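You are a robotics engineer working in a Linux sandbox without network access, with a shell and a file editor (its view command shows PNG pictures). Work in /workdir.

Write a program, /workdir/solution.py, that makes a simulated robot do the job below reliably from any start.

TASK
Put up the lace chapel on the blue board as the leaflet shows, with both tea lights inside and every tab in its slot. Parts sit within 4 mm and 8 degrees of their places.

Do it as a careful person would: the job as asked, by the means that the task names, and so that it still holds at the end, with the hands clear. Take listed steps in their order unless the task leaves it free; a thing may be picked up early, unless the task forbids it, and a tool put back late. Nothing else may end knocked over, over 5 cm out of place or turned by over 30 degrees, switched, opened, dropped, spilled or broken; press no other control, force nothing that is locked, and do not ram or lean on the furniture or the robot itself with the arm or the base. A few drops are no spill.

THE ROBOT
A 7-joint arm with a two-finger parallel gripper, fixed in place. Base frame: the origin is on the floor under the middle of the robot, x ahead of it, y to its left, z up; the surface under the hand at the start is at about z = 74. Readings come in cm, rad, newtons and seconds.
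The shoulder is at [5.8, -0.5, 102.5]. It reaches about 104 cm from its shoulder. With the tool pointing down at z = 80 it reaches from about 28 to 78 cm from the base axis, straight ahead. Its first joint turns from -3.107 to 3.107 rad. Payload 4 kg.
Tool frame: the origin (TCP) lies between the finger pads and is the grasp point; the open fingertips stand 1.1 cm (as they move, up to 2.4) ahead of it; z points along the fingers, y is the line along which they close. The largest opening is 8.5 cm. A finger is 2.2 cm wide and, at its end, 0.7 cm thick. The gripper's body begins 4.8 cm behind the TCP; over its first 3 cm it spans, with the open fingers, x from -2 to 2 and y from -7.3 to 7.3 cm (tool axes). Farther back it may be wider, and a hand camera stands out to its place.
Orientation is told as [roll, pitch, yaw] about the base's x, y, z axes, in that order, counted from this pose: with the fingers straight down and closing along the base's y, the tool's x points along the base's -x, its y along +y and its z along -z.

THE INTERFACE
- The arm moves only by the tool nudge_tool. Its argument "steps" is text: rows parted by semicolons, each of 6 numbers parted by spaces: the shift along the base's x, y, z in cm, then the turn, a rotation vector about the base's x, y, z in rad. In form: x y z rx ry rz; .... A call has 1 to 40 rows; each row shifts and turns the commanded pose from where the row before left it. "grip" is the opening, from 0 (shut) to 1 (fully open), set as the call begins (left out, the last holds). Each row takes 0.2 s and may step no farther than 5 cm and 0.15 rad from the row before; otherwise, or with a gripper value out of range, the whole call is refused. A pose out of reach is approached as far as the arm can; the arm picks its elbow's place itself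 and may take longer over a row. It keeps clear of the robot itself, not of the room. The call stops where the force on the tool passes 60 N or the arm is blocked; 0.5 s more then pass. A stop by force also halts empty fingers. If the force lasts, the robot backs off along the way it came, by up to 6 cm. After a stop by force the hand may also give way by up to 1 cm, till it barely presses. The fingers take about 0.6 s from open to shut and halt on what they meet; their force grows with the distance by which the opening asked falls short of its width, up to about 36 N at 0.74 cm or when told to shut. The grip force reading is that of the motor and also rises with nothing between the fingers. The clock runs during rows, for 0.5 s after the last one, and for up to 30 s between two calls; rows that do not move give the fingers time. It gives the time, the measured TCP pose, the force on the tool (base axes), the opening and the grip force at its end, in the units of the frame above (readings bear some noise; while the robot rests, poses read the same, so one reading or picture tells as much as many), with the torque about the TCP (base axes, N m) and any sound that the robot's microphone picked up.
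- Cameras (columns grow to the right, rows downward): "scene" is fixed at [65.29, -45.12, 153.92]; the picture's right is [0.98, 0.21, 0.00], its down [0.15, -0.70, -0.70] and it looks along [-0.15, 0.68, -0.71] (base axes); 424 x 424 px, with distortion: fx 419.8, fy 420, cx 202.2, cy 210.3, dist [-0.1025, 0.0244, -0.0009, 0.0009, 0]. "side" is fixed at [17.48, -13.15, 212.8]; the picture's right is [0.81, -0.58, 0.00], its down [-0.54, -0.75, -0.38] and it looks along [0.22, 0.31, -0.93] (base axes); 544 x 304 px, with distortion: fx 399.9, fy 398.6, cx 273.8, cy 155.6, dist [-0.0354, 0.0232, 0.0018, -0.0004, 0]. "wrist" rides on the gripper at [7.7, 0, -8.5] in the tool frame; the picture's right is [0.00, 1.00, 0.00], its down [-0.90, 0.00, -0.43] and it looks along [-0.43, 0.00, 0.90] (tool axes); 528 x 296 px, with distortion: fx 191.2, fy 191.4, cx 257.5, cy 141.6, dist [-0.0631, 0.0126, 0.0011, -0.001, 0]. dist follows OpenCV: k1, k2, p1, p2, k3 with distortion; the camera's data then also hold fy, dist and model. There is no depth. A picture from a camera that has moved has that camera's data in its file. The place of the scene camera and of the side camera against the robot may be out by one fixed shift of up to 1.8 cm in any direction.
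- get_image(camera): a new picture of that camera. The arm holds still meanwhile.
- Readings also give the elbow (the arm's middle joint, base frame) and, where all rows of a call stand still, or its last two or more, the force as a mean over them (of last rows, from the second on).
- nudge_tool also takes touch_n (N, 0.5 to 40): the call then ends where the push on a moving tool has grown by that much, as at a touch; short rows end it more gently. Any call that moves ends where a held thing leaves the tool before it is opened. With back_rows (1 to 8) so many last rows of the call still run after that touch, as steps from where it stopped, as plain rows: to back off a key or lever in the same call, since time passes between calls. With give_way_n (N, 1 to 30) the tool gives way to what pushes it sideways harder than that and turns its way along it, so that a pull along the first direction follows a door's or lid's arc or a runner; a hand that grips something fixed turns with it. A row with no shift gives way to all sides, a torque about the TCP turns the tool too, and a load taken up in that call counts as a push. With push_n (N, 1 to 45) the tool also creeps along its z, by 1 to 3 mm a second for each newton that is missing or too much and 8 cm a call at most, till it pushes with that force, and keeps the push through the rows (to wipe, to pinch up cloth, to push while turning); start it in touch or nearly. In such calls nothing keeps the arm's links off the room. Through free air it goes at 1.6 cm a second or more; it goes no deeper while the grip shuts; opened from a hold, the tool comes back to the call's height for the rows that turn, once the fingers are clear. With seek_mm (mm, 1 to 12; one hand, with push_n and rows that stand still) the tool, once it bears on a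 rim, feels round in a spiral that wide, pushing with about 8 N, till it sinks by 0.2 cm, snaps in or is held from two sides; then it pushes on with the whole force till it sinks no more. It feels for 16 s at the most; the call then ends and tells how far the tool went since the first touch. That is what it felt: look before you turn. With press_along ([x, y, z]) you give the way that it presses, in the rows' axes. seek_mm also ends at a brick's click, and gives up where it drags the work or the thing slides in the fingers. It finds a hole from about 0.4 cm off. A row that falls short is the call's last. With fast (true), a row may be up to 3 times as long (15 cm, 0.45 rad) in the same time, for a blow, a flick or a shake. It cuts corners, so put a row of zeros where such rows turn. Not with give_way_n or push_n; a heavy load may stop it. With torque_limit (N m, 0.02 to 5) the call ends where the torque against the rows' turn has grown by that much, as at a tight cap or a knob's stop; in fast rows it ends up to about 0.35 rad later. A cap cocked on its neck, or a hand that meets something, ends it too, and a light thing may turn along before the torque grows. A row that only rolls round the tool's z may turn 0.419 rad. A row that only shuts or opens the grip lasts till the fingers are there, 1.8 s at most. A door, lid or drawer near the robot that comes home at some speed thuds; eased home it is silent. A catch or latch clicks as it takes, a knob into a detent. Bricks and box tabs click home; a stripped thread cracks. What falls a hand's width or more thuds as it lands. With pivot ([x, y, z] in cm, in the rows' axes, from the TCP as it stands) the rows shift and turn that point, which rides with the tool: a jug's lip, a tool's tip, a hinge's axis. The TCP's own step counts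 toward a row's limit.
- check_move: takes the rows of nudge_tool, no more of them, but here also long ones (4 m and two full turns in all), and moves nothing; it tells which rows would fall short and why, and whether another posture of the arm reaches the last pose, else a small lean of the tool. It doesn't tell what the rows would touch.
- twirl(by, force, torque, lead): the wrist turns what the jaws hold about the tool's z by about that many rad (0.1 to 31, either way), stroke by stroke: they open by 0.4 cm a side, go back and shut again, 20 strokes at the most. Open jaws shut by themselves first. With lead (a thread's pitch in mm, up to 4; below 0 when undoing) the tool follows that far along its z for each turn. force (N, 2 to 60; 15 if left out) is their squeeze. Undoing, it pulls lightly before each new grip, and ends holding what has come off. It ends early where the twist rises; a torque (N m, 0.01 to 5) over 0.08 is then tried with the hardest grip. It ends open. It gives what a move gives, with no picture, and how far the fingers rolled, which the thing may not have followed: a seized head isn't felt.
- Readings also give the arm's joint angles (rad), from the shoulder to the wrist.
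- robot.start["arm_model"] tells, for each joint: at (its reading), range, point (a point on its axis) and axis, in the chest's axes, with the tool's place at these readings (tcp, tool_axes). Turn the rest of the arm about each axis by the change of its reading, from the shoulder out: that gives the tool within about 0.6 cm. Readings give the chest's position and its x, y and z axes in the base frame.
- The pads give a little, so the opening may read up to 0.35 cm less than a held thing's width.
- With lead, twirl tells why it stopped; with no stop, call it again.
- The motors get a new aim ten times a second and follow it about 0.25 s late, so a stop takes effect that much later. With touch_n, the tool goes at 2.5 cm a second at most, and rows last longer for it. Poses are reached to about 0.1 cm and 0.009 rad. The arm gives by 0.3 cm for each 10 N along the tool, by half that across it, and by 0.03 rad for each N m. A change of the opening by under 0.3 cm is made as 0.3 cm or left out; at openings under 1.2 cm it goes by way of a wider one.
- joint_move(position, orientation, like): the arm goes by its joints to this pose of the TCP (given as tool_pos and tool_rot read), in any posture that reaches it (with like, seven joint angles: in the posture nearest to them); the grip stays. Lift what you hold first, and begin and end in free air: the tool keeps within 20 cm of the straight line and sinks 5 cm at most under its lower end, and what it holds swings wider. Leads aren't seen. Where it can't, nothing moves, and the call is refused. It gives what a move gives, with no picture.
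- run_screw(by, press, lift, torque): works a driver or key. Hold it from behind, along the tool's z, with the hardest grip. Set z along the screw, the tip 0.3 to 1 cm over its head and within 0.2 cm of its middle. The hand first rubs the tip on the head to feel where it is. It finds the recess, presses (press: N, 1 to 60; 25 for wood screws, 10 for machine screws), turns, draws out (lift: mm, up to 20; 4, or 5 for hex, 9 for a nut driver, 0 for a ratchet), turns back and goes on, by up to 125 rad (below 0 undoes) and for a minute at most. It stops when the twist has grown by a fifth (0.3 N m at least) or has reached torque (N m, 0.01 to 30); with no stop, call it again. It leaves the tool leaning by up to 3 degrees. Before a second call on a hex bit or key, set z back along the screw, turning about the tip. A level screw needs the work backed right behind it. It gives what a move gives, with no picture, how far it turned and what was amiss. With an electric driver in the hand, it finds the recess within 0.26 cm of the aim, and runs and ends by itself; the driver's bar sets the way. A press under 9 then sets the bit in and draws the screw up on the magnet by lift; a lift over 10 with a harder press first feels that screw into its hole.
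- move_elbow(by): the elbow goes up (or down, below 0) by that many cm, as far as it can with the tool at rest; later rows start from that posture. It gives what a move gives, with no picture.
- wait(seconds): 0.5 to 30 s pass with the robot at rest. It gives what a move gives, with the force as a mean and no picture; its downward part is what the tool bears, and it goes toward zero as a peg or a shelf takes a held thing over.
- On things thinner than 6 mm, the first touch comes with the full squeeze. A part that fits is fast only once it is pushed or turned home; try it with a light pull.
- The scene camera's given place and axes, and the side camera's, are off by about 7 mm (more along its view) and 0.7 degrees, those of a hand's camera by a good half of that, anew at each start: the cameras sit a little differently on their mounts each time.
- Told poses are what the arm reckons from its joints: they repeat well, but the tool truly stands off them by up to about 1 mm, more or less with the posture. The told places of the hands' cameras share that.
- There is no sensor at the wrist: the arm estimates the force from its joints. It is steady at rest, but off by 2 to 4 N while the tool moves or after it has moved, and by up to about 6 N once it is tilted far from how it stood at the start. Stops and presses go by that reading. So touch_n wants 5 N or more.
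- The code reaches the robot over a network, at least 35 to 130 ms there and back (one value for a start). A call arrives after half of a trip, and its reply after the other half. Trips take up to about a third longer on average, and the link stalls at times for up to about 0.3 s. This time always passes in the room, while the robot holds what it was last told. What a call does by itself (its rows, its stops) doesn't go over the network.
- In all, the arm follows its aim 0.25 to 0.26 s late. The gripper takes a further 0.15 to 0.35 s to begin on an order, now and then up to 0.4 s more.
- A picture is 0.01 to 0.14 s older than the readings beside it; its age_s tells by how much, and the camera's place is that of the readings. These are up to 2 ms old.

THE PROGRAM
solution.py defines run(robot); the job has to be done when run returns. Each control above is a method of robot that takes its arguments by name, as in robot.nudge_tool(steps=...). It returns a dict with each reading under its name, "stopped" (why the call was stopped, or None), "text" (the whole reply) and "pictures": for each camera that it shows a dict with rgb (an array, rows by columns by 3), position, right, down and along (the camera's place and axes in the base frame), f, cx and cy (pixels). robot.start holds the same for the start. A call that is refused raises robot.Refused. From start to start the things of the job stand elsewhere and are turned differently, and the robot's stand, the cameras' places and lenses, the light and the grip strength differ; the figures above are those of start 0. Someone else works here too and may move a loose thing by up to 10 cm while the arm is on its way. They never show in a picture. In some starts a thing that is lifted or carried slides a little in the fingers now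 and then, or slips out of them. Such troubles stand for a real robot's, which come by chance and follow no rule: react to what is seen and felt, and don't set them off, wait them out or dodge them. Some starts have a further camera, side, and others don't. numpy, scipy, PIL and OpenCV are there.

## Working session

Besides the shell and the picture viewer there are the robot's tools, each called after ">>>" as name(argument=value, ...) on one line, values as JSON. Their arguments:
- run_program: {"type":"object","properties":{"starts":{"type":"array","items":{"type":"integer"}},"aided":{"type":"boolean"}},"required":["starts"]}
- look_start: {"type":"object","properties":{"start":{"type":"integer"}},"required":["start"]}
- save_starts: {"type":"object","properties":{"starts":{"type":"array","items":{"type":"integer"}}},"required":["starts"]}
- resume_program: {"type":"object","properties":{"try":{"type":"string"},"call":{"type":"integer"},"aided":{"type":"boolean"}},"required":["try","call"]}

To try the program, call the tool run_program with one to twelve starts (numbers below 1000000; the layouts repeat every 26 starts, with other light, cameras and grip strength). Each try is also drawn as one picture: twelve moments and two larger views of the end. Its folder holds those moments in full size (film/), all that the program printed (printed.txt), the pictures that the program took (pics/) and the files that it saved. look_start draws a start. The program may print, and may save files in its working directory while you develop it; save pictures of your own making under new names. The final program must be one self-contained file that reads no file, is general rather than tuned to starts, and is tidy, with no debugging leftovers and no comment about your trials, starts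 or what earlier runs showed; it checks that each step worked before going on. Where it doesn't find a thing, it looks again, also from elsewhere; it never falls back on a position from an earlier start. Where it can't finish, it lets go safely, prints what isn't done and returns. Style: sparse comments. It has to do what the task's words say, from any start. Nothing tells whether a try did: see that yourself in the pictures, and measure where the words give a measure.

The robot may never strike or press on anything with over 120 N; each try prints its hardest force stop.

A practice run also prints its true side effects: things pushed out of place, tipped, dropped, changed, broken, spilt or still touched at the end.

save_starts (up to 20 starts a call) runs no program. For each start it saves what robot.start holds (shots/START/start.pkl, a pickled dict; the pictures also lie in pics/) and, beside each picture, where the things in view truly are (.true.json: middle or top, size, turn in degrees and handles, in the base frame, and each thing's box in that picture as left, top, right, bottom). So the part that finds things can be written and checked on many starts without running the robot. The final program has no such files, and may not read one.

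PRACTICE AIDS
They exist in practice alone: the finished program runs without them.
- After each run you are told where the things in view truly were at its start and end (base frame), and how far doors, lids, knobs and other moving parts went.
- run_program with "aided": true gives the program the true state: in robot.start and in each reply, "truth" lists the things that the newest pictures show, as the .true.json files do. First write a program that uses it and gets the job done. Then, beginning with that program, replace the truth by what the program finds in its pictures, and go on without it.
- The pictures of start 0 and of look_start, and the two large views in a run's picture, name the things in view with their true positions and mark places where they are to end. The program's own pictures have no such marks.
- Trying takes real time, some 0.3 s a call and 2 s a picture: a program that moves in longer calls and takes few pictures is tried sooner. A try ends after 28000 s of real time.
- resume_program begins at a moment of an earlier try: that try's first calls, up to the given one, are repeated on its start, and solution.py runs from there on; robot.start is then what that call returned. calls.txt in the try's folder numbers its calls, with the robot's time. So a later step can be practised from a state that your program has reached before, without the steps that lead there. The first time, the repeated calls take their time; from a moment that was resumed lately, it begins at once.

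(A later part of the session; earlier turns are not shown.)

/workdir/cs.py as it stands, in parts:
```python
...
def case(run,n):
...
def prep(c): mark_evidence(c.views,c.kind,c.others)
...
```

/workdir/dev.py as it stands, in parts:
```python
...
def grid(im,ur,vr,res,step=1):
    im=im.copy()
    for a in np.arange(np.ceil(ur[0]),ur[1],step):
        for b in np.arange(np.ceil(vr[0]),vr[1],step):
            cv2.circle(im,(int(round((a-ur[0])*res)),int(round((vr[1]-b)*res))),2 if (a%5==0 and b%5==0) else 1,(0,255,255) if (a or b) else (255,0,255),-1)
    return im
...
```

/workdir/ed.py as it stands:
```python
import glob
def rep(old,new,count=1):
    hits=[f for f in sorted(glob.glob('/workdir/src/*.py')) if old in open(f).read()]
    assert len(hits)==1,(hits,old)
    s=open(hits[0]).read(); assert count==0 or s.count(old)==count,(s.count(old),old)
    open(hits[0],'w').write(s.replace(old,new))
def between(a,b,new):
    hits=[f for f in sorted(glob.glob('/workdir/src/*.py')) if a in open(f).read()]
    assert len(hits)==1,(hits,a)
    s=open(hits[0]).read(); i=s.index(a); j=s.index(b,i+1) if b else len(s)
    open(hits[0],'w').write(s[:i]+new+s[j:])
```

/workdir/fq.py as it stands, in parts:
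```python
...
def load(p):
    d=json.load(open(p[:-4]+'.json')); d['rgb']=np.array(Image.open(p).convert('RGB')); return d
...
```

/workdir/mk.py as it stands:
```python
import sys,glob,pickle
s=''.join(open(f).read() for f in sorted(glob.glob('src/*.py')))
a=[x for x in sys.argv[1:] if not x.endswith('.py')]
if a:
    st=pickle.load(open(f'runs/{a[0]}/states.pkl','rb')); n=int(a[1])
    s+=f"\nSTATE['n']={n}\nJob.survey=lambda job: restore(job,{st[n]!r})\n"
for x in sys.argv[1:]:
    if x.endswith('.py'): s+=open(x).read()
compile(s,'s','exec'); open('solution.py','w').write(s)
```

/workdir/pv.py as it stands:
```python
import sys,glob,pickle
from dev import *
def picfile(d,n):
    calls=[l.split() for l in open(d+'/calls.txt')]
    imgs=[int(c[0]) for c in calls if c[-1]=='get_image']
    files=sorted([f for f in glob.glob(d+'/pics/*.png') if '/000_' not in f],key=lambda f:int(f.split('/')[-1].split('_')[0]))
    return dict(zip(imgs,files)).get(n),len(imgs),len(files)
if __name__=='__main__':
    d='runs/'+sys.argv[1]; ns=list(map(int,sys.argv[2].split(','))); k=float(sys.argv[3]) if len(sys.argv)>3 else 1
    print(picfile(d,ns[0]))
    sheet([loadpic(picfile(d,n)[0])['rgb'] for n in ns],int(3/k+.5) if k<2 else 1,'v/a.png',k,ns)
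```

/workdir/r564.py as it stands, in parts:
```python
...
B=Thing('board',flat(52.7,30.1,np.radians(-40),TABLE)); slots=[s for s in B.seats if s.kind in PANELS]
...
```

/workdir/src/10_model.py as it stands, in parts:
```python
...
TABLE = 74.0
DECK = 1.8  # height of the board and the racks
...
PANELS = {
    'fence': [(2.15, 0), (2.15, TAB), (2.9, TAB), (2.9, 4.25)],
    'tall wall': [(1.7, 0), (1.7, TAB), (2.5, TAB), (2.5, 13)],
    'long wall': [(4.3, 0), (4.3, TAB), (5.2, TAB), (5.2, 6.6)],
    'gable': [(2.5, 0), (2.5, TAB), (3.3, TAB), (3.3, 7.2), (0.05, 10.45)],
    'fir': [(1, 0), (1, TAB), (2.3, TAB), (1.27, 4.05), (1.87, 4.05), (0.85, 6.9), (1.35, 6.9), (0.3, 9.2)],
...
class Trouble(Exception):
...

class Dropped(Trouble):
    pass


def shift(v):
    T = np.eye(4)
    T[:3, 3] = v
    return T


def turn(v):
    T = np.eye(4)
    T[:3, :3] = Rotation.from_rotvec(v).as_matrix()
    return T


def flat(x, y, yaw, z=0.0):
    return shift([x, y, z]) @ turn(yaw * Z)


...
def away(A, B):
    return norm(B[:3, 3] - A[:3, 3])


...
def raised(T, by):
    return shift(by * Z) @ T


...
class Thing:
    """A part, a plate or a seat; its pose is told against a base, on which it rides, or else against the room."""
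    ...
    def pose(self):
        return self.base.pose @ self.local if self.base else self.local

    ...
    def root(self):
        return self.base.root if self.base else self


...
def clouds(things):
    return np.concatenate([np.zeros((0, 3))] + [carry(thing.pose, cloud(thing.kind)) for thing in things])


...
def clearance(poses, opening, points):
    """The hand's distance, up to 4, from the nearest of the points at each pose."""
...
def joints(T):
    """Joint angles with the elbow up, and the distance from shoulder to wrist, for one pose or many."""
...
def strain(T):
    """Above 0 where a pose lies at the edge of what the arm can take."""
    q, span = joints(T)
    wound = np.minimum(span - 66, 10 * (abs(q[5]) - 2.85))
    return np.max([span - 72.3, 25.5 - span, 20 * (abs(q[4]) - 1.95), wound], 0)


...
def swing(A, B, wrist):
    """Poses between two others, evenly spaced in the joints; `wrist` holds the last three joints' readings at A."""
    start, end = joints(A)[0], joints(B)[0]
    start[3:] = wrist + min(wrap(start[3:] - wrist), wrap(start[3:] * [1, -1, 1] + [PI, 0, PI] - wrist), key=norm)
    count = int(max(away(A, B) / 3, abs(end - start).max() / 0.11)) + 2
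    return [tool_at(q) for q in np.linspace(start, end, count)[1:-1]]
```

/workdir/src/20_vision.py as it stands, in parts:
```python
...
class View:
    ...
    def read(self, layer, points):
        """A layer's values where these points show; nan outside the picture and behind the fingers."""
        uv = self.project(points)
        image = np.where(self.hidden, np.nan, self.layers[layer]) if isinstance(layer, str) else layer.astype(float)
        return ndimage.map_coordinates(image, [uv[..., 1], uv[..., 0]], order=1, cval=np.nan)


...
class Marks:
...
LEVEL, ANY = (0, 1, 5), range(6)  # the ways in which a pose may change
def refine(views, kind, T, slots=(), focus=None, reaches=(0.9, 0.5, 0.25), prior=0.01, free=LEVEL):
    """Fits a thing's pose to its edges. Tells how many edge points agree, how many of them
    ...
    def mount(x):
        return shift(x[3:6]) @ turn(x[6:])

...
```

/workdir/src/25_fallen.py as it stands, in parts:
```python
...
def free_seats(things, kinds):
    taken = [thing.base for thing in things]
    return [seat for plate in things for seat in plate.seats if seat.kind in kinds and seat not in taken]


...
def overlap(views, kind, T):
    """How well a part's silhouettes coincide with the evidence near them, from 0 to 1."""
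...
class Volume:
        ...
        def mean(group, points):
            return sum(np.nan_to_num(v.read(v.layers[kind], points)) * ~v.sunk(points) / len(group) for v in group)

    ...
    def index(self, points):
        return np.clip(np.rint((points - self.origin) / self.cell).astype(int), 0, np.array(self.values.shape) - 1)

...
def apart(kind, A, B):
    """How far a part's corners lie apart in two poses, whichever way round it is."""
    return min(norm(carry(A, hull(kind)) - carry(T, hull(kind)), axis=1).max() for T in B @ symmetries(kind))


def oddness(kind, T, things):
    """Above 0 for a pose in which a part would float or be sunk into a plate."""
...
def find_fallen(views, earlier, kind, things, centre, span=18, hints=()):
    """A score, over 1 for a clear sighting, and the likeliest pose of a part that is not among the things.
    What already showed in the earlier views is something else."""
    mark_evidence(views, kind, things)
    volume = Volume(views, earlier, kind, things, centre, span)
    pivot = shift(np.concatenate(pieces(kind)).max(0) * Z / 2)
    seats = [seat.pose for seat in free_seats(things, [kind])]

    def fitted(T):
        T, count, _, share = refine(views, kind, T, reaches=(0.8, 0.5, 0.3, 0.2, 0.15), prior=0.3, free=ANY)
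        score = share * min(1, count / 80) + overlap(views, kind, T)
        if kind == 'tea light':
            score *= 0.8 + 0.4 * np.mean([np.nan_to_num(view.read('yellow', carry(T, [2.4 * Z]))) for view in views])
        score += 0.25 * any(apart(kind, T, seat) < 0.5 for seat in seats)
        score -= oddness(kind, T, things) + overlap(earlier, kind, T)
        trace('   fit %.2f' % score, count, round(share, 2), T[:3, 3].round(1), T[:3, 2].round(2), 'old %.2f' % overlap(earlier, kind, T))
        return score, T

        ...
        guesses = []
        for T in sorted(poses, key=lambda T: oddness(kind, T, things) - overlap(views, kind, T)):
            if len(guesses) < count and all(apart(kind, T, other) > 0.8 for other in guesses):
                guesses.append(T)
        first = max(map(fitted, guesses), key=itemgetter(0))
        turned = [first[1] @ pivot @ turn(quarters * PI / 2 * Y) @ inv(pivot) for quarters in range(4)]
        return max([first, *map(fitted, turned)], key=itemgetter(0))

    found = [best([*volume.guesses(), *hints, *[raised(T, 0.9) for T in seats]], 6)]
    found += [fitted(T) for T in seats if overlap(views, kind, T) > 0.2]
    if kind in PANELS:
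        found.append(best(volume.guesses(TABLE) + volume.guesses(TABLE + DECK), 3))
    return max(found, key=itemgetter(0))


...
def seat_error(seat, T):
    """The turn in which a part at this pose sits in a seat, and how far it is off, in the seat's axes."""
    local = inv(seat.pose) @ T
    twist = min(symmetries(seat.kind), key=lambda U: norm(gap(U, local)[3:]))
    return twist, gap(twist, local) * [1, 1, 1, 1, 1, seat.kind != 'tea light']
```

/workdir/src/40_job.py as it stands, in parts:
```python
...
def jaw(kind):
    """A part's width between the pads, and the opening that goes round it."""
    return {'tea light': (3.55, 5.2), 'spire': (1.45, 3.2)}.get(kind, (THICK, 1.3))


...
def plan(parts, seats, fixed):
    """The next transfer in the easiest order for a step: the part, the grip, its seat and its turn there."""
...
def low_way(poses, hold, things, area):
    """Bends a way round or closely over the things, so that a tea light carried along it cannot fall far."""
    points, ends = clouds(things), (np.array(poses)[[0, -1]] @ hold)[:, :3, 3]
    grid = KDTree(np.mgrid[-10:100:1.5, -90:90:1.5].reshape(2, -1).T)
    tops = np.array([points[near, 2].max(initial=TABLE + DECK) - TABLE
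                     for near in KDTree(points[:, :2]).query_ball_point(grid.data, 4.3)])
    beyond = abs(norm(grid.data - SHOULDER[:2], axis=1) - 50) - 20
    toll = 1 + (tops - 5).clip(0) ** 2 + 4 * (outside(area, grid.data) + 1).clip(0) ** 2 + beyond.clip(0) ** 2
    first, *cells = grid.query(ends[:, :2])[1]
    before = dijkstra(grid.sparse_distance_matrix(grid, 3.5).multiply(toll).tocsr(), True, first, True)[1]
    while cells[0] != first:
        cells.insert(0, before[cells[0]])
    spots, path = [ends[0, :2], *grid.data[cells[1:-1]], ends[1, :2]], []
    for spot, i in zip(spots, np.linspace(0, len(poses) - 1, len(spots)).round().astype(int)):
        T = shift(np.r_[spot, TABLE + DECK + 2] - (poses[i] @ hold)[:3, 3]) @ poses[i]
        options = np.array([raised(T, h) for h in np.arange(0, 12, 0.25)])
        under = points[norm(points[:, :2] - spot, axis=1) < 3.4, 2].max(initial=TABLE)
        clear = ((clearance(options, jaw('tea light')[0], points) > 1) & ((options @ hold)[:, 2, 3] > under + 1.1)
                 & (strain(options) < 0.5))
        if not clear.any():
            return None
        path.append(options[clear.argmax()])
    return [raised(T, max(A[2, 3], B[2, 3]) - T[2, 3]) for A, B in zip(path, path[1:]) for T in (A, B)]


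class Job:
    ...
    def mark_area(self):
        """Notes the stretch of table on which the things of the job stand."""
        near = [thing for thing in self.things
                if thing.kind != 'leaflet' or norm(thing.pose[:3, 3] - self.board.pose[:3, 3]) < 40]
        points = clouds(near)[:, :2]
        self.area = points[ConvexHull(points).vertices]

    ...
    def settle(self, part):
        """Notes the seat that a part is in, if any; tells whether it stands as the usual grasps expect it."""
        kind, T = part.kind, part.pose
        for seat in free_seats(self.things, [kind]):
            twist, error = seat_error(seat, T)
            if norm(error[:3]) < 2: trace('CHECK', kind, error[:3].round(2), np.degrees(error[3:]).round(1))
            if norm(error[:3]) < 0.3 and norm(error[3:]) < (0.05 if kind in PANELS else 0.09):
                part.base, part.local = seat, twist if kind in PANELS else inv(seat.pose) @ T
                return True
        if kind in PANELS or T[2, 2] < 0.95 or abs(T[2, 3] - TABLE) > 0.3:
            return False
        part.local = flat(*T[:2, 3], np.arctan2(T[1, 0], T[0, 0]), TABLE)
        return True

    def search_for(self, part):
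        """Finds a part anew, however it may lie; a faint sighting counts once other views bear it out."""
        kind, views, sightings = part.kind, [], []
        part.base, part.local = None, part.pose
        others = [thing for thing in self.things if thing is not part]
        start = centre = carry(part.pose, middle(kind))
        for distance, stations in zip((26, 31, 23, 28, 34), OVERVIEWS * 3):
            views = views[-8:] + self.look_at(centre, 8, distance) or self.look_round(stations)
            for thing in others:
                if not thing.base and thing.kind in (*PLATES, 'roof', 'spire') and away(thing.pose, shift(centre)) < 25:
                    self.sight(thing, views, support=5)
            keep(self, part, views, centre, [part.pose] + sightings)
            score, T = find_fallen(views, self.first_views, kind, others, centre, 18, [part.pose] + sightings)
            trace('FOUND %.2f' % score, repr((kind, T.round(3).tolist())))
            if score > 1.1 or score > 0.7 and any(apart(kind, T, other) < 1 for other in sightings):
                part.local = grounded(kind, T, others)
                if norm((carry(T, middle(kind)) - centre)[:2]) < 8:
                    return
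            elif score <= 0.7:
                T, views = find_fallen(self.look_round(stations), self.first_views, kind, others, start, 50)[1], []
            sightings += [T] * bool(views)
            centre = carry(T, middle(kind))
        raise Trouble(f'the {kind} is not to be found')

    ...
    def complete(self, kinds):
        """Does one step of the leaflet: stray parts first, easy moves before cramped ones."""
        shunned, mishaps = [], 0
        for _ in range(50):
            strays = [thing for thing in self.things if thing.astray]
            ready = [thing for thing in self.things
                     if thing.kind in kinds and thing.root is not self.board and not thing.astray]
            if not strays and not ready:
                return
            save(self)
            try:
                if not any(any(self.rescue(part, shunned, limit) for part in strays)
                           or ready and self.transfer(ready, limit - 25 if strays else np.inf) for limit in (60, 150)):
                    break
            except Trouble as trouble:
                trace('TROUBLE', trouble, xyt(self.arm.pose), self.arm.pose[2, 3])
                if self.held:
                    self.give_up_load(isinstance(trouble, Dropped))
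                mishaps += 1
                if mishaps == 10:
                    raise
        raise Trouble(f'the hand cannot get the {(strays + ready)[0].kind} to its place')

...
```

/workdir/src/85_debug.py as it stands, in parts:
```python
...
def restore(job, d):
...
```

View /workdir/v/a.png

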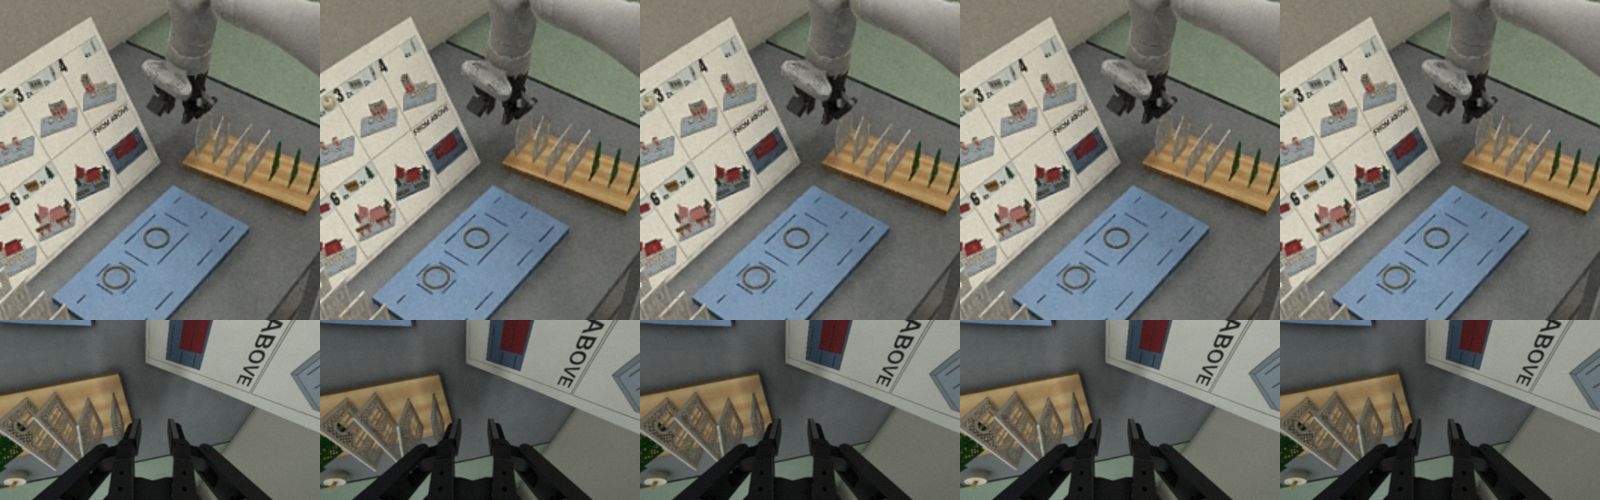

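```bash
cd /workdir && cat > tl.py <<'E'
from lib import *
def cases():
    for d in sorted(glob.glob('runs/038_*')+glob.glob('runs/041_*')):
        st=pickle.load(open(d+'/states.pkl','rb')); yield d,st[min(st)]
class A: pass
def ways(d,s):
    job=Job.__new__(Job); job.arm=A(); job.held=None; restore(job,s); out=[]
    for _ in range(2):
        parts=[t for t in job.things if t.kind=='tea light' and not t.base]
        part,grip,seat,twist=plan(parts,free_seats(job.things,['tea light']),[t for t in job.things if t not in parts])
        start=raised(part.pose@grip.pose,2.5); hold=inv(grip.pose); goal=seat.pose@twist@grip.pose
        th=[t for t in job.things if t is not part]
        t=time.time(); path=low_way([start,*swing(start,goal,joints(start)[0][3:]),goal],hold,th,job.area); t=time.time()-t
        if path is None: out.append('None')
        else:
            Q=np.array(path)@hold; h=Q[:,2,3]-TABLE
            out.append('len %3.0f h %.1f/%4.1f tilt %2.0f'%(norm(np.diff(Q[:,:2,3],axis=0),axis=1).sum(),h.mean(),h.max(),np.degrees(np.arccos(Q[:,2,2].min().clip(-1,1)))))
        part.base,part.local=seat,np.eye(4)
    return out
if __name__=='__main__':
    for d,s in cases(): print(d[-3:],int(d[-3:])%26,' | '.join(ways(d,s)))
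E
python3 tl.py; ls -d runs/*/cases.pkl | wc -l; ls runs/*/view*.pkl | cut -d/ -f2 | sort -u | wc -l; head -c 1500 cs.py; nproc; free -g | head -2
```

```text
520 0 len  18 h 3.8/ 3.8 tilt  0 | len  43 h 5.9/ 8.3 tilt  0
521 1 len  52 h 4.1/ 6.1 tilt  3 | len  34 h 3.8/ 3.8 tilt  2
522 2 len  42 h 5.9/ 8.3 tilt  1 | len  45 h 6.0/ 8.3 tilt  4
523 3 len  42 h 5.9/ 8.3 tilt  0 | len  54 h 5.4/ 8.3 tilt  0
524 4 len  23 h 3.8/ 3.8 tilt  0 | len  54 h 5.3/ 8.3 tilt  0
525 5 len  21 h 3.8/ 3.8 tilt  0 | len  46 h 5.9/ 8.3 tilt  0
526 6 len  55 h 5.5/ 8.3 tilt  0 | len  40 h 6.3/ 8.3 tilt  0
527 7 len  51 h 5.4/ 8.3 tilt  0 | len  40 h 6.1/ 8.6 tilt  0
528 8 len  50 h 5.9/ 8.3 tilt  0 | len  41 h 6.2/ 8.3 tilt  6
529 9 len  12 h 3.8/ 3.8 tilt  0 | len  16 h 3.8/ 3.8 tilt  0
530 10 len  52 h 4.0/ 5.3 tilt  1 | len  31 h 3.8/ 3.8 tilt  0
531 11 len  46 h 5.6/ 8.6 tilt  4 | len  36 h 6.5/ 8.3 tilt  1
532 12 len  18 h 3.8/ 3.8 tilt  0 | len  44 h 5.9/ 8.3 tilt  0
533 13 len  53 h 4.0/ 5.3 tilt  0 | len  41 h 3.8/ 3.8 tilt  0
534 14 len  32 h 3.8/ 3.8 tilt  0 | len  49 h 3.9/ 5.1 tilt  0
535 15 len  45 h 6.1/ 8.3 tilt  1 | len  47 h 4.6/ 7.3 tilt  5
536 16 len  28 h 3.8/ 3.8 tilt  0 | len  51 h 4.0/ 5.3 tilt  0
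537 17 len  50 h 4.0/ 5.8 tilt  0 | len  44 h 5.3/ 7.9 tilt 36
538 18 len  23 h 3.8/ 3.8 tilt  0 | len  13 h 3.8/ 3.8 tilt  0
539 19 len  55 h 3.8/ 3.8 tilt  0 | len  36 h 3.9/ 4.1 tilt 41
540 20 len  46 h 5.6/ 8.3 tilt  0 | len  38 h 4.0/ 4.8 tilt  0
541 21 len  26 h 4.7/ 6.6 tilt  1 | len  49 h 5.7/ 8.3 tilt  0
542 22 len  58 h 5.5/ 8.3 tilt  0 | len  42 h 6.5/ 8.6 tilt  3
543 23 len  21 h 3.8/ 3.8 tilt  0 | len  41 h 6.3/ 8.3 tilt  0
75
70
from dd import *
def case(run,n):
    run=glob.glob(f'runs/{run}')[0]
    cs=pickle.load(open(f'{run}/cases.pkl','rb')); k=max(m for m in cs if m<=n); d=cs[k]; c=Case(); c.n=k; c.run=run[5:]
    j=Job.__new__(Job); j.arm=Arm.__new__(Arm); j.held=None; restore(j,d); c.job=j; q=d['case']
    c.part=j.things[q['part']]; c.kind=c.part.kind; c.others=[t for t in j.things if t is not c.part]; c.centre=q['centre']; c.hints=q['hints']; c.ns=q['views']; c.views=[]
    for m in c.ns:
        if not glob.glob(f'{run}/view{m}.pkl'): c.views.append(getview(c.run,m,j.arm.mount)); continue
        p=pickle.load(open(f'{run}/view{m}.pkl','rb')); p['rgb']=cv2.imdecode(p['rgb'],1); c.views.append(View(p,p['opening'],j.arm.mount))
    return c
def solve(c): return find_fallen(c.views,[],c.kind,c.others,c.centre,18,c.hints[:1])
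def ev(v): return np.repeat((v.layers[[k for k in HEIGHT if k in v.layers][0]]*127+128).clip(0,255).astype(np.uint8)[...,None],3,2)
def prep(c): mark_evidence(c.views,c.kind,c.others)
def truths(c):
    calls=pickle.load(open(f'runs/{c.run}/calls.pkl','rb')); key=c.kind.split()[0]
    ts={tuple(t['centre']):t for n,a,k,o in calls if n in c.ns[-8:] for t in o.get('truth',[]) if key in t['name']}
    known=[carry(t.pose,[0,0,HEIGHT[c.kind]/2]) for t in c.others if t.kind==c.kind]
    return [t for t in ts.values() if all(norm(p-t['centre'])>0.5 for p in known)]
2
               total        used        free      shared  buff/cache   available
Mem:               3           0           3           0           0           3
```

```bash
cd /workdir && python3 - <<'E'
from ed import *
rep("""        T = shift(np.r_[spot, TABLE + DECK + 2] - (poses[i] @ hold)[:3, 3]) @ poses[i]
""","""        R = poses[i] @ hold
        T = flat(*spot, np.arctan2(R[1, 0] - R[0, 1], R[0, 0] + R[1, 1]), TABLE + DECK + 2) @ inv(hold)
""")
E
python3 tl.py | awk '$2==17||$2==19||$2==8||$2==15||/None/'; grep -n "tea light" src/40_job.py | cut -c1-150; sed -n '/^def find_fallen/,/^def grounded/p' src/25_fallen.py | grep -n "trace"
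cat > ck.py <<'E'
from cs import *
from multiprocessing import Pool
def listing():
    for f in sorted(glob.glob('runs/*/cases.pkl')):
        d=f[:-10]
        if not glob.glob(d+'/view*.pkl'): continue
        for n,s in pickle.load(open(f,'rb')).items():
            k,l,_=s['things'][s['case']['part']]
            if k in PANELS and all(glob.glob(f'{d}/view{m}.pkl') for m in s['case']['views']): yield d[5:],n
def one(a):
    c=case(*a); prep(c); out=[]
    for seat in free_seats(c.others,[c.kind]):
        if overlap(c.views,c.kind,seat.pose)<0.3: continue
        rows=[]
        for tilt in (0,-.45,-.25,.25,.45):
            T0=seat.pose@shift([0,0,PANELS[c.kind][0][0]*abs(np.sin(tilt))])@turn(tilt*Y)
            T,n,_,sh=refine(c.views,c.kind,T0,reaches=(0.8,0.5,0.3,0.2,0.15),prior=0.3,free=ANY)
            rows.append((tilt,sh*min(1,n/80)+overlap(c.views,c.kind,T)-oddness(c.kind,T,c.others),seat_error(seat,T)[1],apart(c.kind,T,seat.pose)))
        out.append((a,c.kind,seat.base.kind,apart(c.kind,c.hints[0],seat.pose)<0.01,rows))
    return out
if __name__=='__main__':
    L=list(listing()); print(len(L)); R=sum(Pool(2).map(one,L,1),[]); pickle.dump(R,open('ck.pkl','wb'))
E
time OMP_NUM_THREADS=1 timeout 560 python3 ck.py
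```

```text
528 8 len  50 h 5.9/ 8.3 tilt  0 | len  41 h 6.2/ 8.3 tilt  0
535 15 len  45 h 6.1/ 8.5 tilt  0 | len  47 h 4.4/ 6.8 tilt  0
537 17 len  50 h 4.0/ 5.8 tilt  0 | None
539 19 len  55 h 3.8/ 3.8 tilt  0 | len  36 h 4.9/ 8.1 tilt  0
12:TABLE_RESTS = {'tea light': [(0, 2), (PI / 2, np.inf)], 'spire': [(0, 2), (0.4, 5), (1.87, np.inf)],
18:    return {'tea light': (3.55, 5.2), 'spire': (1.45, 3.2)}.get(kind, (THICK, 1.3))
22:    """The openings to ask for in turn; a hard or sudden squeeze spoils a tea light, or a panel held by its edges."""
23:    tender = kind == 'tea light' or kind in PANELS and width > THICK
28:    count = {'tea light': 16, 'spire': 4}.get(kind, 2)
38:        if kind == 'tea light':
159:        if kind == 'tea light':
300:          ('tea light', 2, 0.72)]
337:    """Bends a way round or closely over the things, so that a tea light carried along it cannot fall far."""
354:        clear = ((clearance(options, jaw('tea light')[0], points) > 1) & ((options @ hold)[:, 2, 3] > under + 1.1)
389:        if self.held and self.held.kind == 'tea light':
16:        trace('   fit %.2f' % score, count, round(share, 2), T[:3, 3].round(1), T[:3, 2].round(2), 'old %.2f' % overlap(earlier, kind, T))
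421
real	2m28.517s
user	4m44.351s
sys	0m1.813s
```

```bash
cd /workdir && cat > ck2.py <<'E'
import pickle, numpy as np
from numpy.linalg import norm
np.set_printoptions(precision=2,suppress=True)
R=pickle.load(open('ck.pkl','rb')); acc=[]
for a,kind,plate,put,rows in R:
    t,s,e,ap=rows[0]
    if s+0.25>1.1 and norm(e[:3])<0.3 and norm(e[3:])<0.05:
        far=max([r for r in rows if r[3]>=0.5],key=lambda r:r[1],default=(0,0,np.zeros(6),0))
        acc.append((far[1]-s,a,kind,plate,put,s,e,far))
print(len(R),len(acc),'put',sum(x[4] for x in acc))
E=np.array([x[6] for x in acc]); print('z pct',np.percentile(E[:,2],[1,10,50,90,99]),'norm',np.percentile(norm(E[:,:3],axis=1),[50,90,99]))
for d,a,kind,plate,put,s,e,far in sorted(acc,key=lambda x:-x[0])[:10]: print('%.2f'%d,a,kind,plate,put,'%.2f'%s,e[[0,2,4]],far[2][[0,2,4]])
print([(a,kind,round(s,2)) for d,a,kind,plate,put,s,e,far in acc if plate=='board' and not put])
E
python3 ck2.py
```

```text
166 120 put 2
z pct [-0.16 -0.08  0.03  0.09  0.14] norm [0.07 0.14 0.19]
0.09 ('023_start119', 760) fence board False 1.21 [ 0.01  0.14 -0.01] [-0.2   0.39  0.08]
0.07 ('023_start119', 918) fence board False 1.26 [-0.04  0.13  0.03] [-0.12  0.29  0.08]
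0.05 ('023_start119', 1236) fence board False 1.01 [-0.01  0.13  0.01] [-0.21  0.32  0.1 ]
0.04 ('023_start119', 1079) fence board False 1.05 [-0.09  0.14  0.01] [-0.17  0.35  0.09]
0.01 ('033_start347', 603) fence narrow rack False 1.24 [-0.04 -0.2  -0.01] [ 0.44  0.8  -0.26]
-0.00 ('023_start119', 1143) fence board False 0.86 [ 0.   -0.14 -0.01] [-0.16  0.43  0.08]
-0.03 ('023_start123', 955) fir board False 0.95 [ 0.02 -0.1  -0.  ] [-0.09 -0.07  0.06]
-0.04 ('023_start123', 971) fir board False 1.08 [ 0.02 -0.05  0.01] [ 0.22  0.27 -0.03]
-0.07 ('023_start119', 824) fence board False 0.98 [ 0.04  0.05 -0.01] [ 0.24  0.49 -0.1 ]
-0.07 ('023_start119', 949) fence board False 1.07 [-0.06  0.09  0.01] [ 0.14  0.33 -0.1 ]
[(('023_start112', 427), 'gable', np.float64(1.53)), (('023_start112', 486), 'long wall', np.float64(1.43)), (('023_start112', 788), 'fence', np.float64(1.66)), (('023_start112', 807), 'fence', np.float64(1.77)), (('023_start116', 311), 'long wall', np.float64(1.45)), (('023_start116', 346), 'long wall', np.float64(1.53)), (('023_start116', 648), 'fence', np.float64(1.79)), (('023_start116', 665), 'fence', np.float64(1.76)), (('023_start116', 710), 'fence', np.float64(1.64)), (('023_start116', 728), 'fence', np.float64(1.68)), (('023_start117', 252), 'long wall', np.float64(1.51)), (('023_start118', 436), 'gable', np.float64(1.43)), (('023_start118', 550), 'gable', np.float64(1.53)), (('023_start119', 392), 'tall wall', np.float64(1.58)), (('023_start119', 696), 'fence', np.float64(1.68)), (('023_start119', 760), 'fence', np.float64(1.21)), (('023_start119', 791), 'fence', np.float64(0.93)), (('023_start119', 824), 'fence', np.float64(0.98)), (('023_start119', 853), 'fence', np.float64(1.64)), (('023_start119', 918), 'fence', np.float64(1.26)), (('023_start119',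 949), 'fence', np.float64(1.07)), (('023_start119', 1014), 'fence', np.float64(1.74)), (('023_start119', 1079), 'fence', np.float64(1.05)), (('023_start119', 1143), 'fence', np.float64(0.86)), (('023_start119', 1172), 'fence', np.float64(1.74)), (('023_start119', 1236), 'fence', np.float64(1.01)), (('023_start120', 194), 'gable', np.float64(1.51)), (('023_start120', 454), 'tall wall', np.float64(1.52)), (('023_start121', 457), 'tall wall', np.float64(1.07)), (('023_start122', 273), 'long wall', np.float64(1.37)), (('023_start122', 500), 'tall wall', np.float64(1.08)), (('023_start123', 226), 'long wall', np.float64(1.63)), (('023_start123', 525), 'fence', np.float64(1.75)), (('023_start123', 567), 'fence', np.float64(1.69)), (('023_start123', 610), 'fence', np.float64(1.7)), (('023_start123', 626), 'fence', np.float64(1.73)), (('023_start123', 668), 'fence', np.float64(1.71)), (('023_start123', 685), 'fence', np.float64(1.74)), (('023_start123', 728), 'fence', np.float64(1.73)), (('023_start123', 744), 'fence', np.float64(1.71)), (('023_start123', 809), 'fence', np.float64(1.71)), (('023_start123', 955), 'fir', np.float64(0.95)), (('023_start123', 971), 'fir', np.float64(1.08)), (('024_start124', 233), 'gable', np.float64(1.5)), (('024_start124', 594), 'tall wall', np.float64(1.65)), (('024_start124', 952), 'fence', np.float64(1.65)), (('024_start125', 300), 'tall wall', np.float64(1.56)), (('024_start125', 392), 'tall wall', np.float64(1.17)), (('024_start125', 585), 'fir', np.float64(1.11)), (('024_start127', 574), 'fence', np.float64(1.72)), (('024_start127', 714), 'fence', np.float64(1.71)), (('024_start128', 243), 'gable', np.float64(1.66)), (('024_start129', 698), 'fence', np.float64(1.8)), (('024_start130', 131), 'gable', np.float64(1.5)), (('024_start130', 561),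 'fence', np.float64(1.78)), (('024_start130', 758), 'fence', np.float64(1.81)), (('024_start131', 257), 'gable', np.float64(1.45)), (('024_start131', 373), 'long wall', np.float64(1.56)), (('024_start131', 588), 'fence', np.float64(1.52)), (('024_start132', 389), 'tall wall', np.float64(1.43)), (('024_start132', 446), 'tall wall', np.float64(0.99)), (('024_start132', 1123), 'fir', np.float64(1.46)), (('024_start133', 251), 'gable', np.float64(1.4)), (('024_start133', 521), 'tall wall', np.float64(1.48)), (('024_start135', 373), 'tall wall', np.float64(1.4)), (('024_start135', 489), 'tall wall', np.float64(1.56)), (('024_start135', 868), 'fir', np.float64(1.2)), (('024_start135', 888), 'fir', np.float64(1.28)), (('024_start135', 917), 'fir', np.float64(1.08)), (('024_start135', 935), 'fir', np.float64(1.17)), (('032_start300', 304), 'gable', np.float64(1.43)), (('032_start300', 375), 'gable', np.float64(1.53)), (('032_start323', 294), 'gable', np.float64(1.5)), (('032_start330', 644), 'fence', np.float64(1.4)), (('032_start357', 362), 'gable', np.float64(1.46)), (('033_start300', 553), 'fence', np.float64(1.83)), (('033_start300', 713), 'fir', np.float64(1.52)), (('033_start303', 541), 'fence', np.float64(1.57)), (('033_start303', 709), 'fence', np.float64(1.62)), (('033_start330', 771), 'fence', np.float64(1.28)), (('033_start330', 941), 'fence', np.float64(1.3)), (('033_start330', 1108), 'fir', np.float64(1.09)), (('033_start330', 1210), 'fir', np.float64(1.13)), (('033_start333', 358), 'gable', np.float64(1.48)), (('033_start333', 766), 'fence', np.float64(1.66)), (('033_start338', 159), 'gable', np.float64(1.53)), (('033_start338', 663), 'fir', np.float64(1.37)), (('033_start347', 274), 'gable', np.float64(1.41)), (('033_start347', 669), 'fence', np.float64(1.48)), (('033_start353',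 160), 'gable', np.float64(1.47)), (('033_start353', 563), 'fence', np.float64(1.64)), (('033_start353', 760), 'fir', np.float64(1.08)), (('033_start357', 589), 'fence', np.float64(1.56)), (('033_start357', 831), 'fence', np.float64(1.61)), (('033_start357', 978), 'fence', np.float64(1.57)), (('033_start366', 292), 'gable', np.float64(1.35)), (('033_start366', 330), 'gable', np.float64(1.41)), (('038_start529', 397), 'tall wall', np.float64(1.37)), (('038_start531', 458), 'fence', np.float64(1.69)), (('041_start537', 477), 'fence', np.float64(1.29)), (('041_start539', 744), 'fir', np.float64(1.24)), (('041_start541', 646), 'fence', np.float64(1.8))]
```

```bash
cd /workdir && python3 - <<'E'
from ed import *
s=open('src/40_job.py').read()
a=s.index("    spots, path = [ends[0, :2]"); b=s.index("    return [raised(T, max(A[2, 3], B[2, 3])")
s=s[:a]+'''    spots = [ends[0, :2], *grid.data[cells[1:-1]], ends[1, :2]]
    yaws = [np.arctan2(T[1, 0] - T[0, 1], T[0, 0] + T[1, 1]) for T in np.array(poses) @ hold]

    @lru_cache(None)
    def lowest(i, j):
        options = np.array([flat(*spots[i], yaws[j], TABLE + DECK + h) @ inv(hold) for h in np.arange(2, 14, 0.25)])
        distances = norm(points[:, :2] - spots[i], axis=1)
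        clear = ((clearance(options, jaw('tea light')[0], points[distances < 30]) > 1) & (strain(options) < 0.5)
                 & ((options @ hold)[:, 2, 3] > points[distances < 3.4, 2].max(initial=TABLE) + 1.1))
        return options[clear.argmax()] if clear.any() else None

    # The hand turns on the way, at its end or at its beginning.
    even = np.linspace(0, 1, 2 * max(len(spots), len(yaws)))
    early, late = (2 * even).clip(0, 1), (2 * even - 1).clip(0, 1)
    paths = [[lowest(*step) for step in np.unique(np.rint(np.c_[shares] * [len(spots) - 1, len(yaws) - 1]), axis=0)
              .astype(int)] for shares in ((even, even), (early, late), (late, early))]
    path = min([path for path in paths if all(T is not None for T in path)], default=[],
               key=lambda path: sum((T[2, 3] - TABLE) ** 2 * (0.3 + away(T, U)) for T, U in zip(path, path[1:])))
'''+s[b:]
s=s.replace('''    """Bends a way round or closely over the things, so that a tea light carried along it cannot fall far."""''','''    """Bends a way round or closely over the things, so that a tea light stays level on it and cannot fall far."""''')
open('src/40_job.py','w').write(s)
rep('''    paths = [[lowest(*step) for step in np.unique(np.rint(np.c_[shares] * [len(spots) - 1, len(yaws) - 1]), axis=0)
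              .astype(int)] for shares in ((even, even), (early, late), (late, early))]
''','''    timings = np.transpose([(even, early, late), (even, late, early)], (1, 2, 0)) * [len(spots) - 1, len(yaws) - 1]
    paths = [[lowest(*step) for step in np.unique(timing, axis=0)] for timing in timings.round().astype(int)]
''')
rep('''            if norm(error[:3]) < 0.3 and norm(error[3:]) < (0.05 if kind in PANELS else 0.09):
''','''            if (norm(error.reshape(2, 3), axis=1) < ((0.22, 0.05) if kind in PANELS else (0.3, 0.09))).all():
''')
rep('''        score += 0.25 * any(apart(kind, T, seat) < 0.5 for seat in seats)
''','''        score += max([0.25 if apart(kind, T, seat.pose) < 0.5 else 0.14 * in_slot(seat, T) for seat in seats], default=0)
''')
rep('''    seats = [seat.pose for seat in free_seats(things, [kind])]
''','''    seats = free_seats(things, [kind])
''')
rep('''*[raised(T, 0.9) for T in seats]], 6)]
    found += [fitted(T) for T in seats if overlap(views, kind, T) > 0.2]
    if kind in PANELS:
''','''*[raised(seat.pose, 0.9) for seat in seats]], 6)]
    likely = [seat.pose for seat in seats if overlap(views, kind, seat.pose) > 0.2]
    found += map(fitted, likely)
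    if kind in PANELS:
        found += [fitted(raised(T, PANELS[kind][0][0] * abs(tilt)) @ turn(tilt * Y))
                  for T in likely for tilt in np.array([-1, -0.5, 0.5, 1]) / max(2, PANELS[kind][0][0])]
''')
rep('''            twist, error = seat_error(seat, T)
            if (abs(error) < [1.5, 0.3, 1, 0.12, 0.4, 0.1]).all():
''','''            if in_slot(seat, T):
                twist, error = seat_error(seat, T)
''')
open('src/25_fallen.py','a').write('''

def in_slot(seat, T):
    """Whether a panel at this pose stands in a slot, be it only with one corner."""
    return seat.kind in PANELS and (abs(seat_error(seat, T)[1]) < [1.6, 0.3, 1.1, 0.12, 0.55, 0.1]).all()
''')
rep('''class Dropped(Trouble):
    pass
''','''class Dropped(Trouble):
    pass


class Lost(Trouble):
    pass
''')
rep("raise Trouble(f'the {kind} is not to be found')","raise Lost(f'the {kind} is not to be found')")
rep('''                mishaps += 1
                if mishaps == 10:''','''                mishaps += 3 if isinstance(trouble, Lost) else 1
                if mishaps >= 12:''')
E
sed -i 's/if path is None: out/if not path: out/; s/tilt %2.0f.%(/tilt %2.0f n%d %.1fs'"'"'%(/; s/clip(-1,1)))))$/clip(-1,1))),len(path),t))/' tl.py; python3 tl.py; python3 r564.py | grep -v " fit 0" | head -16
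```

```text
520 0 len  18 h 3.8/ 3.8 tilt  0 n20 0.6s | len  43 h 5.9/ 8.3 tilt  0 n38 0.6s
521 1 len  52 h 4.0/ 5.3 tilt  0 n46 0.7s | len  34 h 3.8/ 3.8 tilt  0 n34 0.6s
522 2 len  42 h 6.0/ 8.3 tilt  0 n38 0.6s | len  45 h 6.1/ 8.3 tilt  0 n38 0.7s
523 3 len  42 h 5.9/ 8.3 tilt  0 n38 0.6s | len  54 h 5.3/ 8.3 tilt  0 n58 0.8s
524 4 len  23 h 3.8/ 3.8 tilt  0 n30 0.6s | len  54 h 5.2/ 8.3 tilt  0 n48 0.7s
525 5 len  21 h 3.8/ 3.8 tilt  0 n14 0.3s | len  46 h 6.0/ 8.3 tilt  0 n46 0.7s
526 6 len  55 h 5.3/ 8.3 tilt  0 n54 0.7s | len  40 h 5.1/ 8.3 tilt  0 n50 0.6s
527 7 len  51 h 5.6/ 8.3 tilt  0 n56 0.8s | len  40 h 6.0/ 8.3 tilt  0 n44 0.7s
528 8 len  50 h 4.9/ 8.3 tilt  0 n72 0.7s | len  41 h 6.2/ 8.3 tilt  0 n42 0.6s
529 9 len  12 h 3.8/ 3.8 tilt  0 n8 0.3s | len  16 h 3.8/ 3.8 tilt  0 n18 0.4s
530 10 len  52 h 3.9/ 5.3 tilt  0 n48 0.7s | len  31 h 3.8/ 3.8 tilt  0 n30 0.5s
531 11 len  46 h 5.7/ 8.3 tilt  0 n44 0.8s | len  36 h 6.5/ 8.3 tilt  0 n24 0.6s
532 12 len  18 h 3.8/ 3.8 tilt  0 n20 0.4s | len  44 h 6.4/ 8.3 tilt  0 n38 0.7s
533 13 len  53 h 3.8/ 4.3 tilt  0 n70 0.9s | len  41 h 3.8/ 3.8 tilt  0 n42 0.6s
534 14 len  32 h 3.8/ 3.8 tilt  0 n30 0.5s | len  49 h 3.9/ 5.0 tilt  0 n48 0.7s
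535 15 len  45 h 5.0/ 8.3 tilt  0 n60 0.6s | len  47 h 4.6/ 6.8 tilt  0 n38 0.6s
536 16 len  28 h 3.8/ 3.8 tilt  0 n30 0.5s | len  51 h 4.0/ 5.3 tilt  0 n48 0.7s
537 17 len  50 h 3.8/ 4.0 tilt  0 n66 0.7s | None
538 18 len  23 h 3.8/ 3.8 tilt  0 n16 0.4s | len  13 h 3.8/ 3.8 tilt  0 n18 0.4s
539 19 len  55 h 3.8/ 3.8 tilt  0 n50 0.7s | len  36 h 4.0/ 7.1 tilt  0 n88 0.9s
540 20 len  46 h 5.7/ 8.3 tilt  0 n56 0.7s | len  38 h 4.0/ 4.8 tilt  0 n26 0.6s
541 21 len  26 h 4.7/ 6.5 tilt  0 n30 0.5s | len  49 h 5.8/ 8.3 tilt  0 n50 0.7s
542 22 len  58 h 5.4/ 8.3 tilt  0 n58 0.8s | len  42 h 5.3/ 8.3 tilt  0 n60 0.7s
543 23 len  21 h 3.8/ 3.8 tilt  0 n14 0.4s | len  41 h 6.3/ 8.3 tilt  0 n44 0.6s
   fit 1.42 93 0.51 [44.4 29.  75.4] [ 0.01 -0.02  1.  ] old 0.00
   fit 1.18 83 0.45 [42.8 30.4 76.1] [ 0.59 -0.51  0.62] old 0.00
   fit 1.08 67 0.46 [42.3 30.7 77.8] [ 0.78 -0.61 -0.14] old 0.00
   fit 1.47 97 0.55 [44.3 29.2 75.3] [ 0.06 -0.07  1.  ] old 0.00
   fit 1.16 80 0.38 [44.4 29.  79.8] [-0.03  0.01 -1.  ] old 0.00
   fit 1.06 66 0.43 [42.3 30.7 77.7] [ 0.78 -0.61 -0.15] old 0.00
   fit 1.56 100 0.55 [44.4 29.  74.8] [-0.02 -0.01  1.  ] old 0.00
   fit 1.61 130 0.64 [43.7 29.6 75.4] [ 0.26 -0.21  0.94] old 0.00
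   fit 1.54 113 0.58 [44.  29.4 75.4] [ 0.18 -0.16  0.97] old 0.00
   fit 1.39 85 0.5 [44.5 28.9 75. ] [-0.08  0.05  1.  ] old 0.00
   fit 1.33 90 0.48 [44.6 28.8 75.5] [-0.23  0.2   0.95] old 0.00
1.612827331225076 [ 0.931 -0.019  0.849 -0.    -0.341  0.006] 9.356103420257568
-0.4 [ 0.904 -0.018  0.844 -0.001 -0.33   0.007] 128 0.64 0.83 0.0
-0.2 [ 0.532 -0.038  0.793 -0.007 -0.224  0.007] 108 0.58 0.81 0.0
0 [ 0.08  -0.042  0.249 -0.018  0.011  0.017] 100 0.55 0.75 0.0
0.2 [-0.121 -0.036  0.46  -0.009  0.113  0.017] 89 0.5 0.75 0.0
```

```bash
cd /workdir && cat > tl2.py <<'E'
from tl import *
for d in ['runs/041_start537','runs/044_start563']:
    st=pickle.load(open(d+'/states.pkl','rb')); s=st[min(st)]
    job=Job.__new__(Job); job.arm=A(); job.held=None; restore(job,s)
    part=max([t for t in job.things if t.kind=='tea light'],key=lambda t:t.pose[0,3])
    part,grip,seat,twist=plan([part],free_seats(job.things,['tea light']),[t for t in job.things if t is not part])
    start=raised(part.pose@grip.pose,2.5); hold=inv(grip.pose); goal=seat.pose@twist@grip.pose
    print(start[:3,3],start[:3,2],start[:3,0],goal[:3,3],goal[:3,2],grip.cost,strain(start))
    pts=clouds([t for t in job.things if t is not part])
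    for x,y in [(86,26),(83,25.5),(80,25),(77,25),(74,26),(71,26)]:
        O=np.array([shift([x-start[0,3],y-start[1,3],h]) @ start for h in range(1,13,2)])
        print(x,y,clearance(O,3.55,pts).round(1),strain(O).round(1))
E
python3 tl2.py
```

```text
[88.822 25.86  79.583] [ 0.5   -0.01  -0.866] [-0.866  0.017 -0.5  ] [50.452 39.114 78.883] [-0.462  0.192 -0.866] 24.233028437096163 0.060832101229351565
86 26 [-0.2 -0.4  0.4  1.2  2.2  3. ] [-2.4 -2.3 -2.  -1.8 -1.4 -1. ]
83 25.5 [-0.4  0.6  1.3  2.1  2.9  3.8] [-3.3 -3.1 -3.  -2.8 -2.6 -2.5]
80 25 [-0.8  0.2  1.2  1.9  2.6  4. ] [-4.1 -3.8 -3.6 -3.4 -3.2 -3. ]
77 25 [-0.2  0.2  0.7  2.   3.3  4. ] [-5.  -4.7 -4.4 -4.1 -3.8 -3.6]
74 26 [1.7 1.7 2.4 3.7 4.  4. ] [-7.  -6.8 -6.6 -6.2 -5.9 -5.4]
71 26 [2.5 4.  4.  4.  4.  4. ] [-9.7 -9.5 -9.2 -8.9 -8.5 -8. ]
[88.311 25.515 79.583] [ 0.5    0.01  -0.866] [0.866 0.017 0.5  ] [56.689 31.777 78.883] [ 0.5   -0.004 -0.866] 3.3310519524941427 -0.7599315671890565
86 26 [ 0.2 -0.2  0.6  1.4  2.2  3. ] [-2.7 -2.5 -2.3 -2.  -1.7 -1.3]
83 25.5 [-0.4  0.4  1.3  2.1  2.9  3.8] [-5.6 -5.5 -5.2 -4.9 -4.6 -4.2]
80 25 [-0.8  0.2  1.4  2.   2.8  4. ] [-8.6 -8.4 -8.2 -7.8 -7.5 -7.1]
77 25 [-0.2  0.2  0.7  2.   3.4  4. ] [-11.3 -11.1 -10.9 -10.6 -10.2  -9.7]
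74 26 [1.6 1.8 2.4 3.8 4.  4. ] [-13.6 -13.4 -13.2 -12.8 -12.4 -12. ]
71 26 [2.7 4.  4.  4.  4.  4. ] [-16.3 -16.1 -15.8 -15.4 -15.  -14.5]
```

```bash
cd /workdir && python3 - <<'E'
from ed import *
s=open('src/40_job.py').read()
a=s.index("        clear = ((clearance(options, jaw('tea light')"); b=s.index("\n    # The hand turns on the way")
s=s[:a]+'''        under = points[distances < 3.4, 2].max(initial=TABLE)
        lack = np.max([1 - clearance(options, jaw('tea light')[0], points[distances < 30]), (strain(options) - 0.4) / 2,
                       under + 1.1 - (options @ hold)[:, 2, 3]], 0).clip(0)
        return options[lack.argmin()] if lack.min() < 0.4 else None
'''+s[b:]
open('src/40_job.py','w').write(s)
E
python3 tl.py | awk '$2==17||$2==19||$2==8||$2==15||/None/'
cat > r564b.py <<'E'
from r564 import *
part=Thing('fence',raised(seat.pose,1.2)); part.astray=True
job.things=th+[part]; job.board=B; job.mark_area()
rec=[(t.kind,t.local.tolist(),t.base and (job.things.index(t.root),t.root.seats.index(t.base))) for t in job.things]
d=dict(things=rec,mount=mount.tolist(),aim=np.eye(4).tolist(),astray=[t.astray for t in job.things])
open('x/c564.py','w').write(f"\ndef _s(job):\n    restore(job,{d!r}); job.arm.aim=job.arm.pose\nJob.survey=_s\nJob.build=lambda job: job.complete(('roof',))\n")
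E
python3 r564b.py && python3 mk.py x/c564.py
```

```text
528 8 len  50 h 5.7/ 8.3 tilt  0 n56 0.7s | len  41 h 6.2/ 8.3 tilt  0 n42 0.6s
535 15 len  45 h 6.0/ 8.3 tilt  0 n44 0.7s | len  47 h 4.6/ 6.8 tilt  0 n38 0.6s
537 17 len  50 h 3.8/ 3.8 tilt  0 n66 0.7s | None
539 19 len  55 h 3.8/ 3.8 tilt  0 n50 0.6s | len  36 h 4.0/ 7.1 tilt  0 n88 0.9s
```

>>> resume_program(try="043_start564", call=456)

```text
start 564: the program ran to its end; ended at 1002 s after 161 calls; force stops 0; side effects: none; picture: runs/046_start564/film.png
truly, at the start (base frame, cm): blue slotted board middle [52.7, 30.1, 75.1], turned -40.0 degrees; lace fence middle [28.8, 39.0, 76.8], turned -44.0 degrees; lace fence middle [31.4, 41.7, 76.8], turned -44.0 degrees; lace fence middle [34.1, 44.4, 76.8], turned -44.0 degrees; lace fence middle [36.7, 47.1, 76.8], turned -44.0 degrees; tall lace wall middle [39.5, 49.9, 81.1], turned -44.0 degrees; tall lace wall middle [42.1, 52.7, 81.1], turned -44.0 degrees; tall lace wall middle [44.8, 55.4, 81.1], turned -44.0 degrees; tall lace wall middle [47.4, 58.1, 81.1], turned -44.0 degrees; lace fir middle [70.1, 3.8, 79.2], turned -37.0 degrees; lace fir middle [72.4, 6.8, 79.2], turned -37.0 degrees; lace fir middle [74.6, 9.9, 79.2], turned -37.0 degrees; long lace wall middle [76.9, 12.9, 77.9], turned -37.0 degrees; long lace wall middle [79.2, 16.0, 77.9], turned -37.0 degrees; lace gable middle [81.5, 19.0, 79.9], turned -37.0 degrees; lace gable middle [83.8, 22.1, 79.9], turned -37.0 degrees
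truly, at the end (base frame, cm): blue slotted board middle [52.6, 30.2, 75.1], turned -40.0 degrees; lace fence middle [52.9, 21.9, 76.8], turned -40.0 degrees; lace fence middle [31.4, 41.6, 76.8], turned -44.0 degrees; lace fence middle [34.0, 44.4, 76.8], turned -44.0 degrees; lace fence middle [36.7, 47.1, 76.8], turned -44.0 degrees; tall lace wall middle [51.4, 34.9, 81.1], turned -130.0 degrees; tall lace wall middle [47.1, 38.5, 81.1], turned -130.0 degrees; tall lace wall middle [51.0, 38.9, 81.1], turned 140.0 degrees; tall lace wall middle [47.5, 34.7, 81.1], turned -40.0 degrees; lace fir middle [70.1, 3.8, 79.2], turned -37.0 degrees; lace fir middle [72.4, 6.9, 79.2], turned -37.0 degrees; lace fir middle [74.6, 9.9, 79.2], turned -37.0 degrees; long lace wall middle [55.1, 27.1, 77.9], turned -40.0 degrees; long lace wall middle [59.7, 32.6, 77.9], turned -40.0 degrees; lace gable middle [53.2, 33.4, 79.9], turned 50.0 degrees; lace gable middle [61.6, 26.3, 79.9], turned 50.0 degrees
Not in place: 3 x fence, 3 x fir
```

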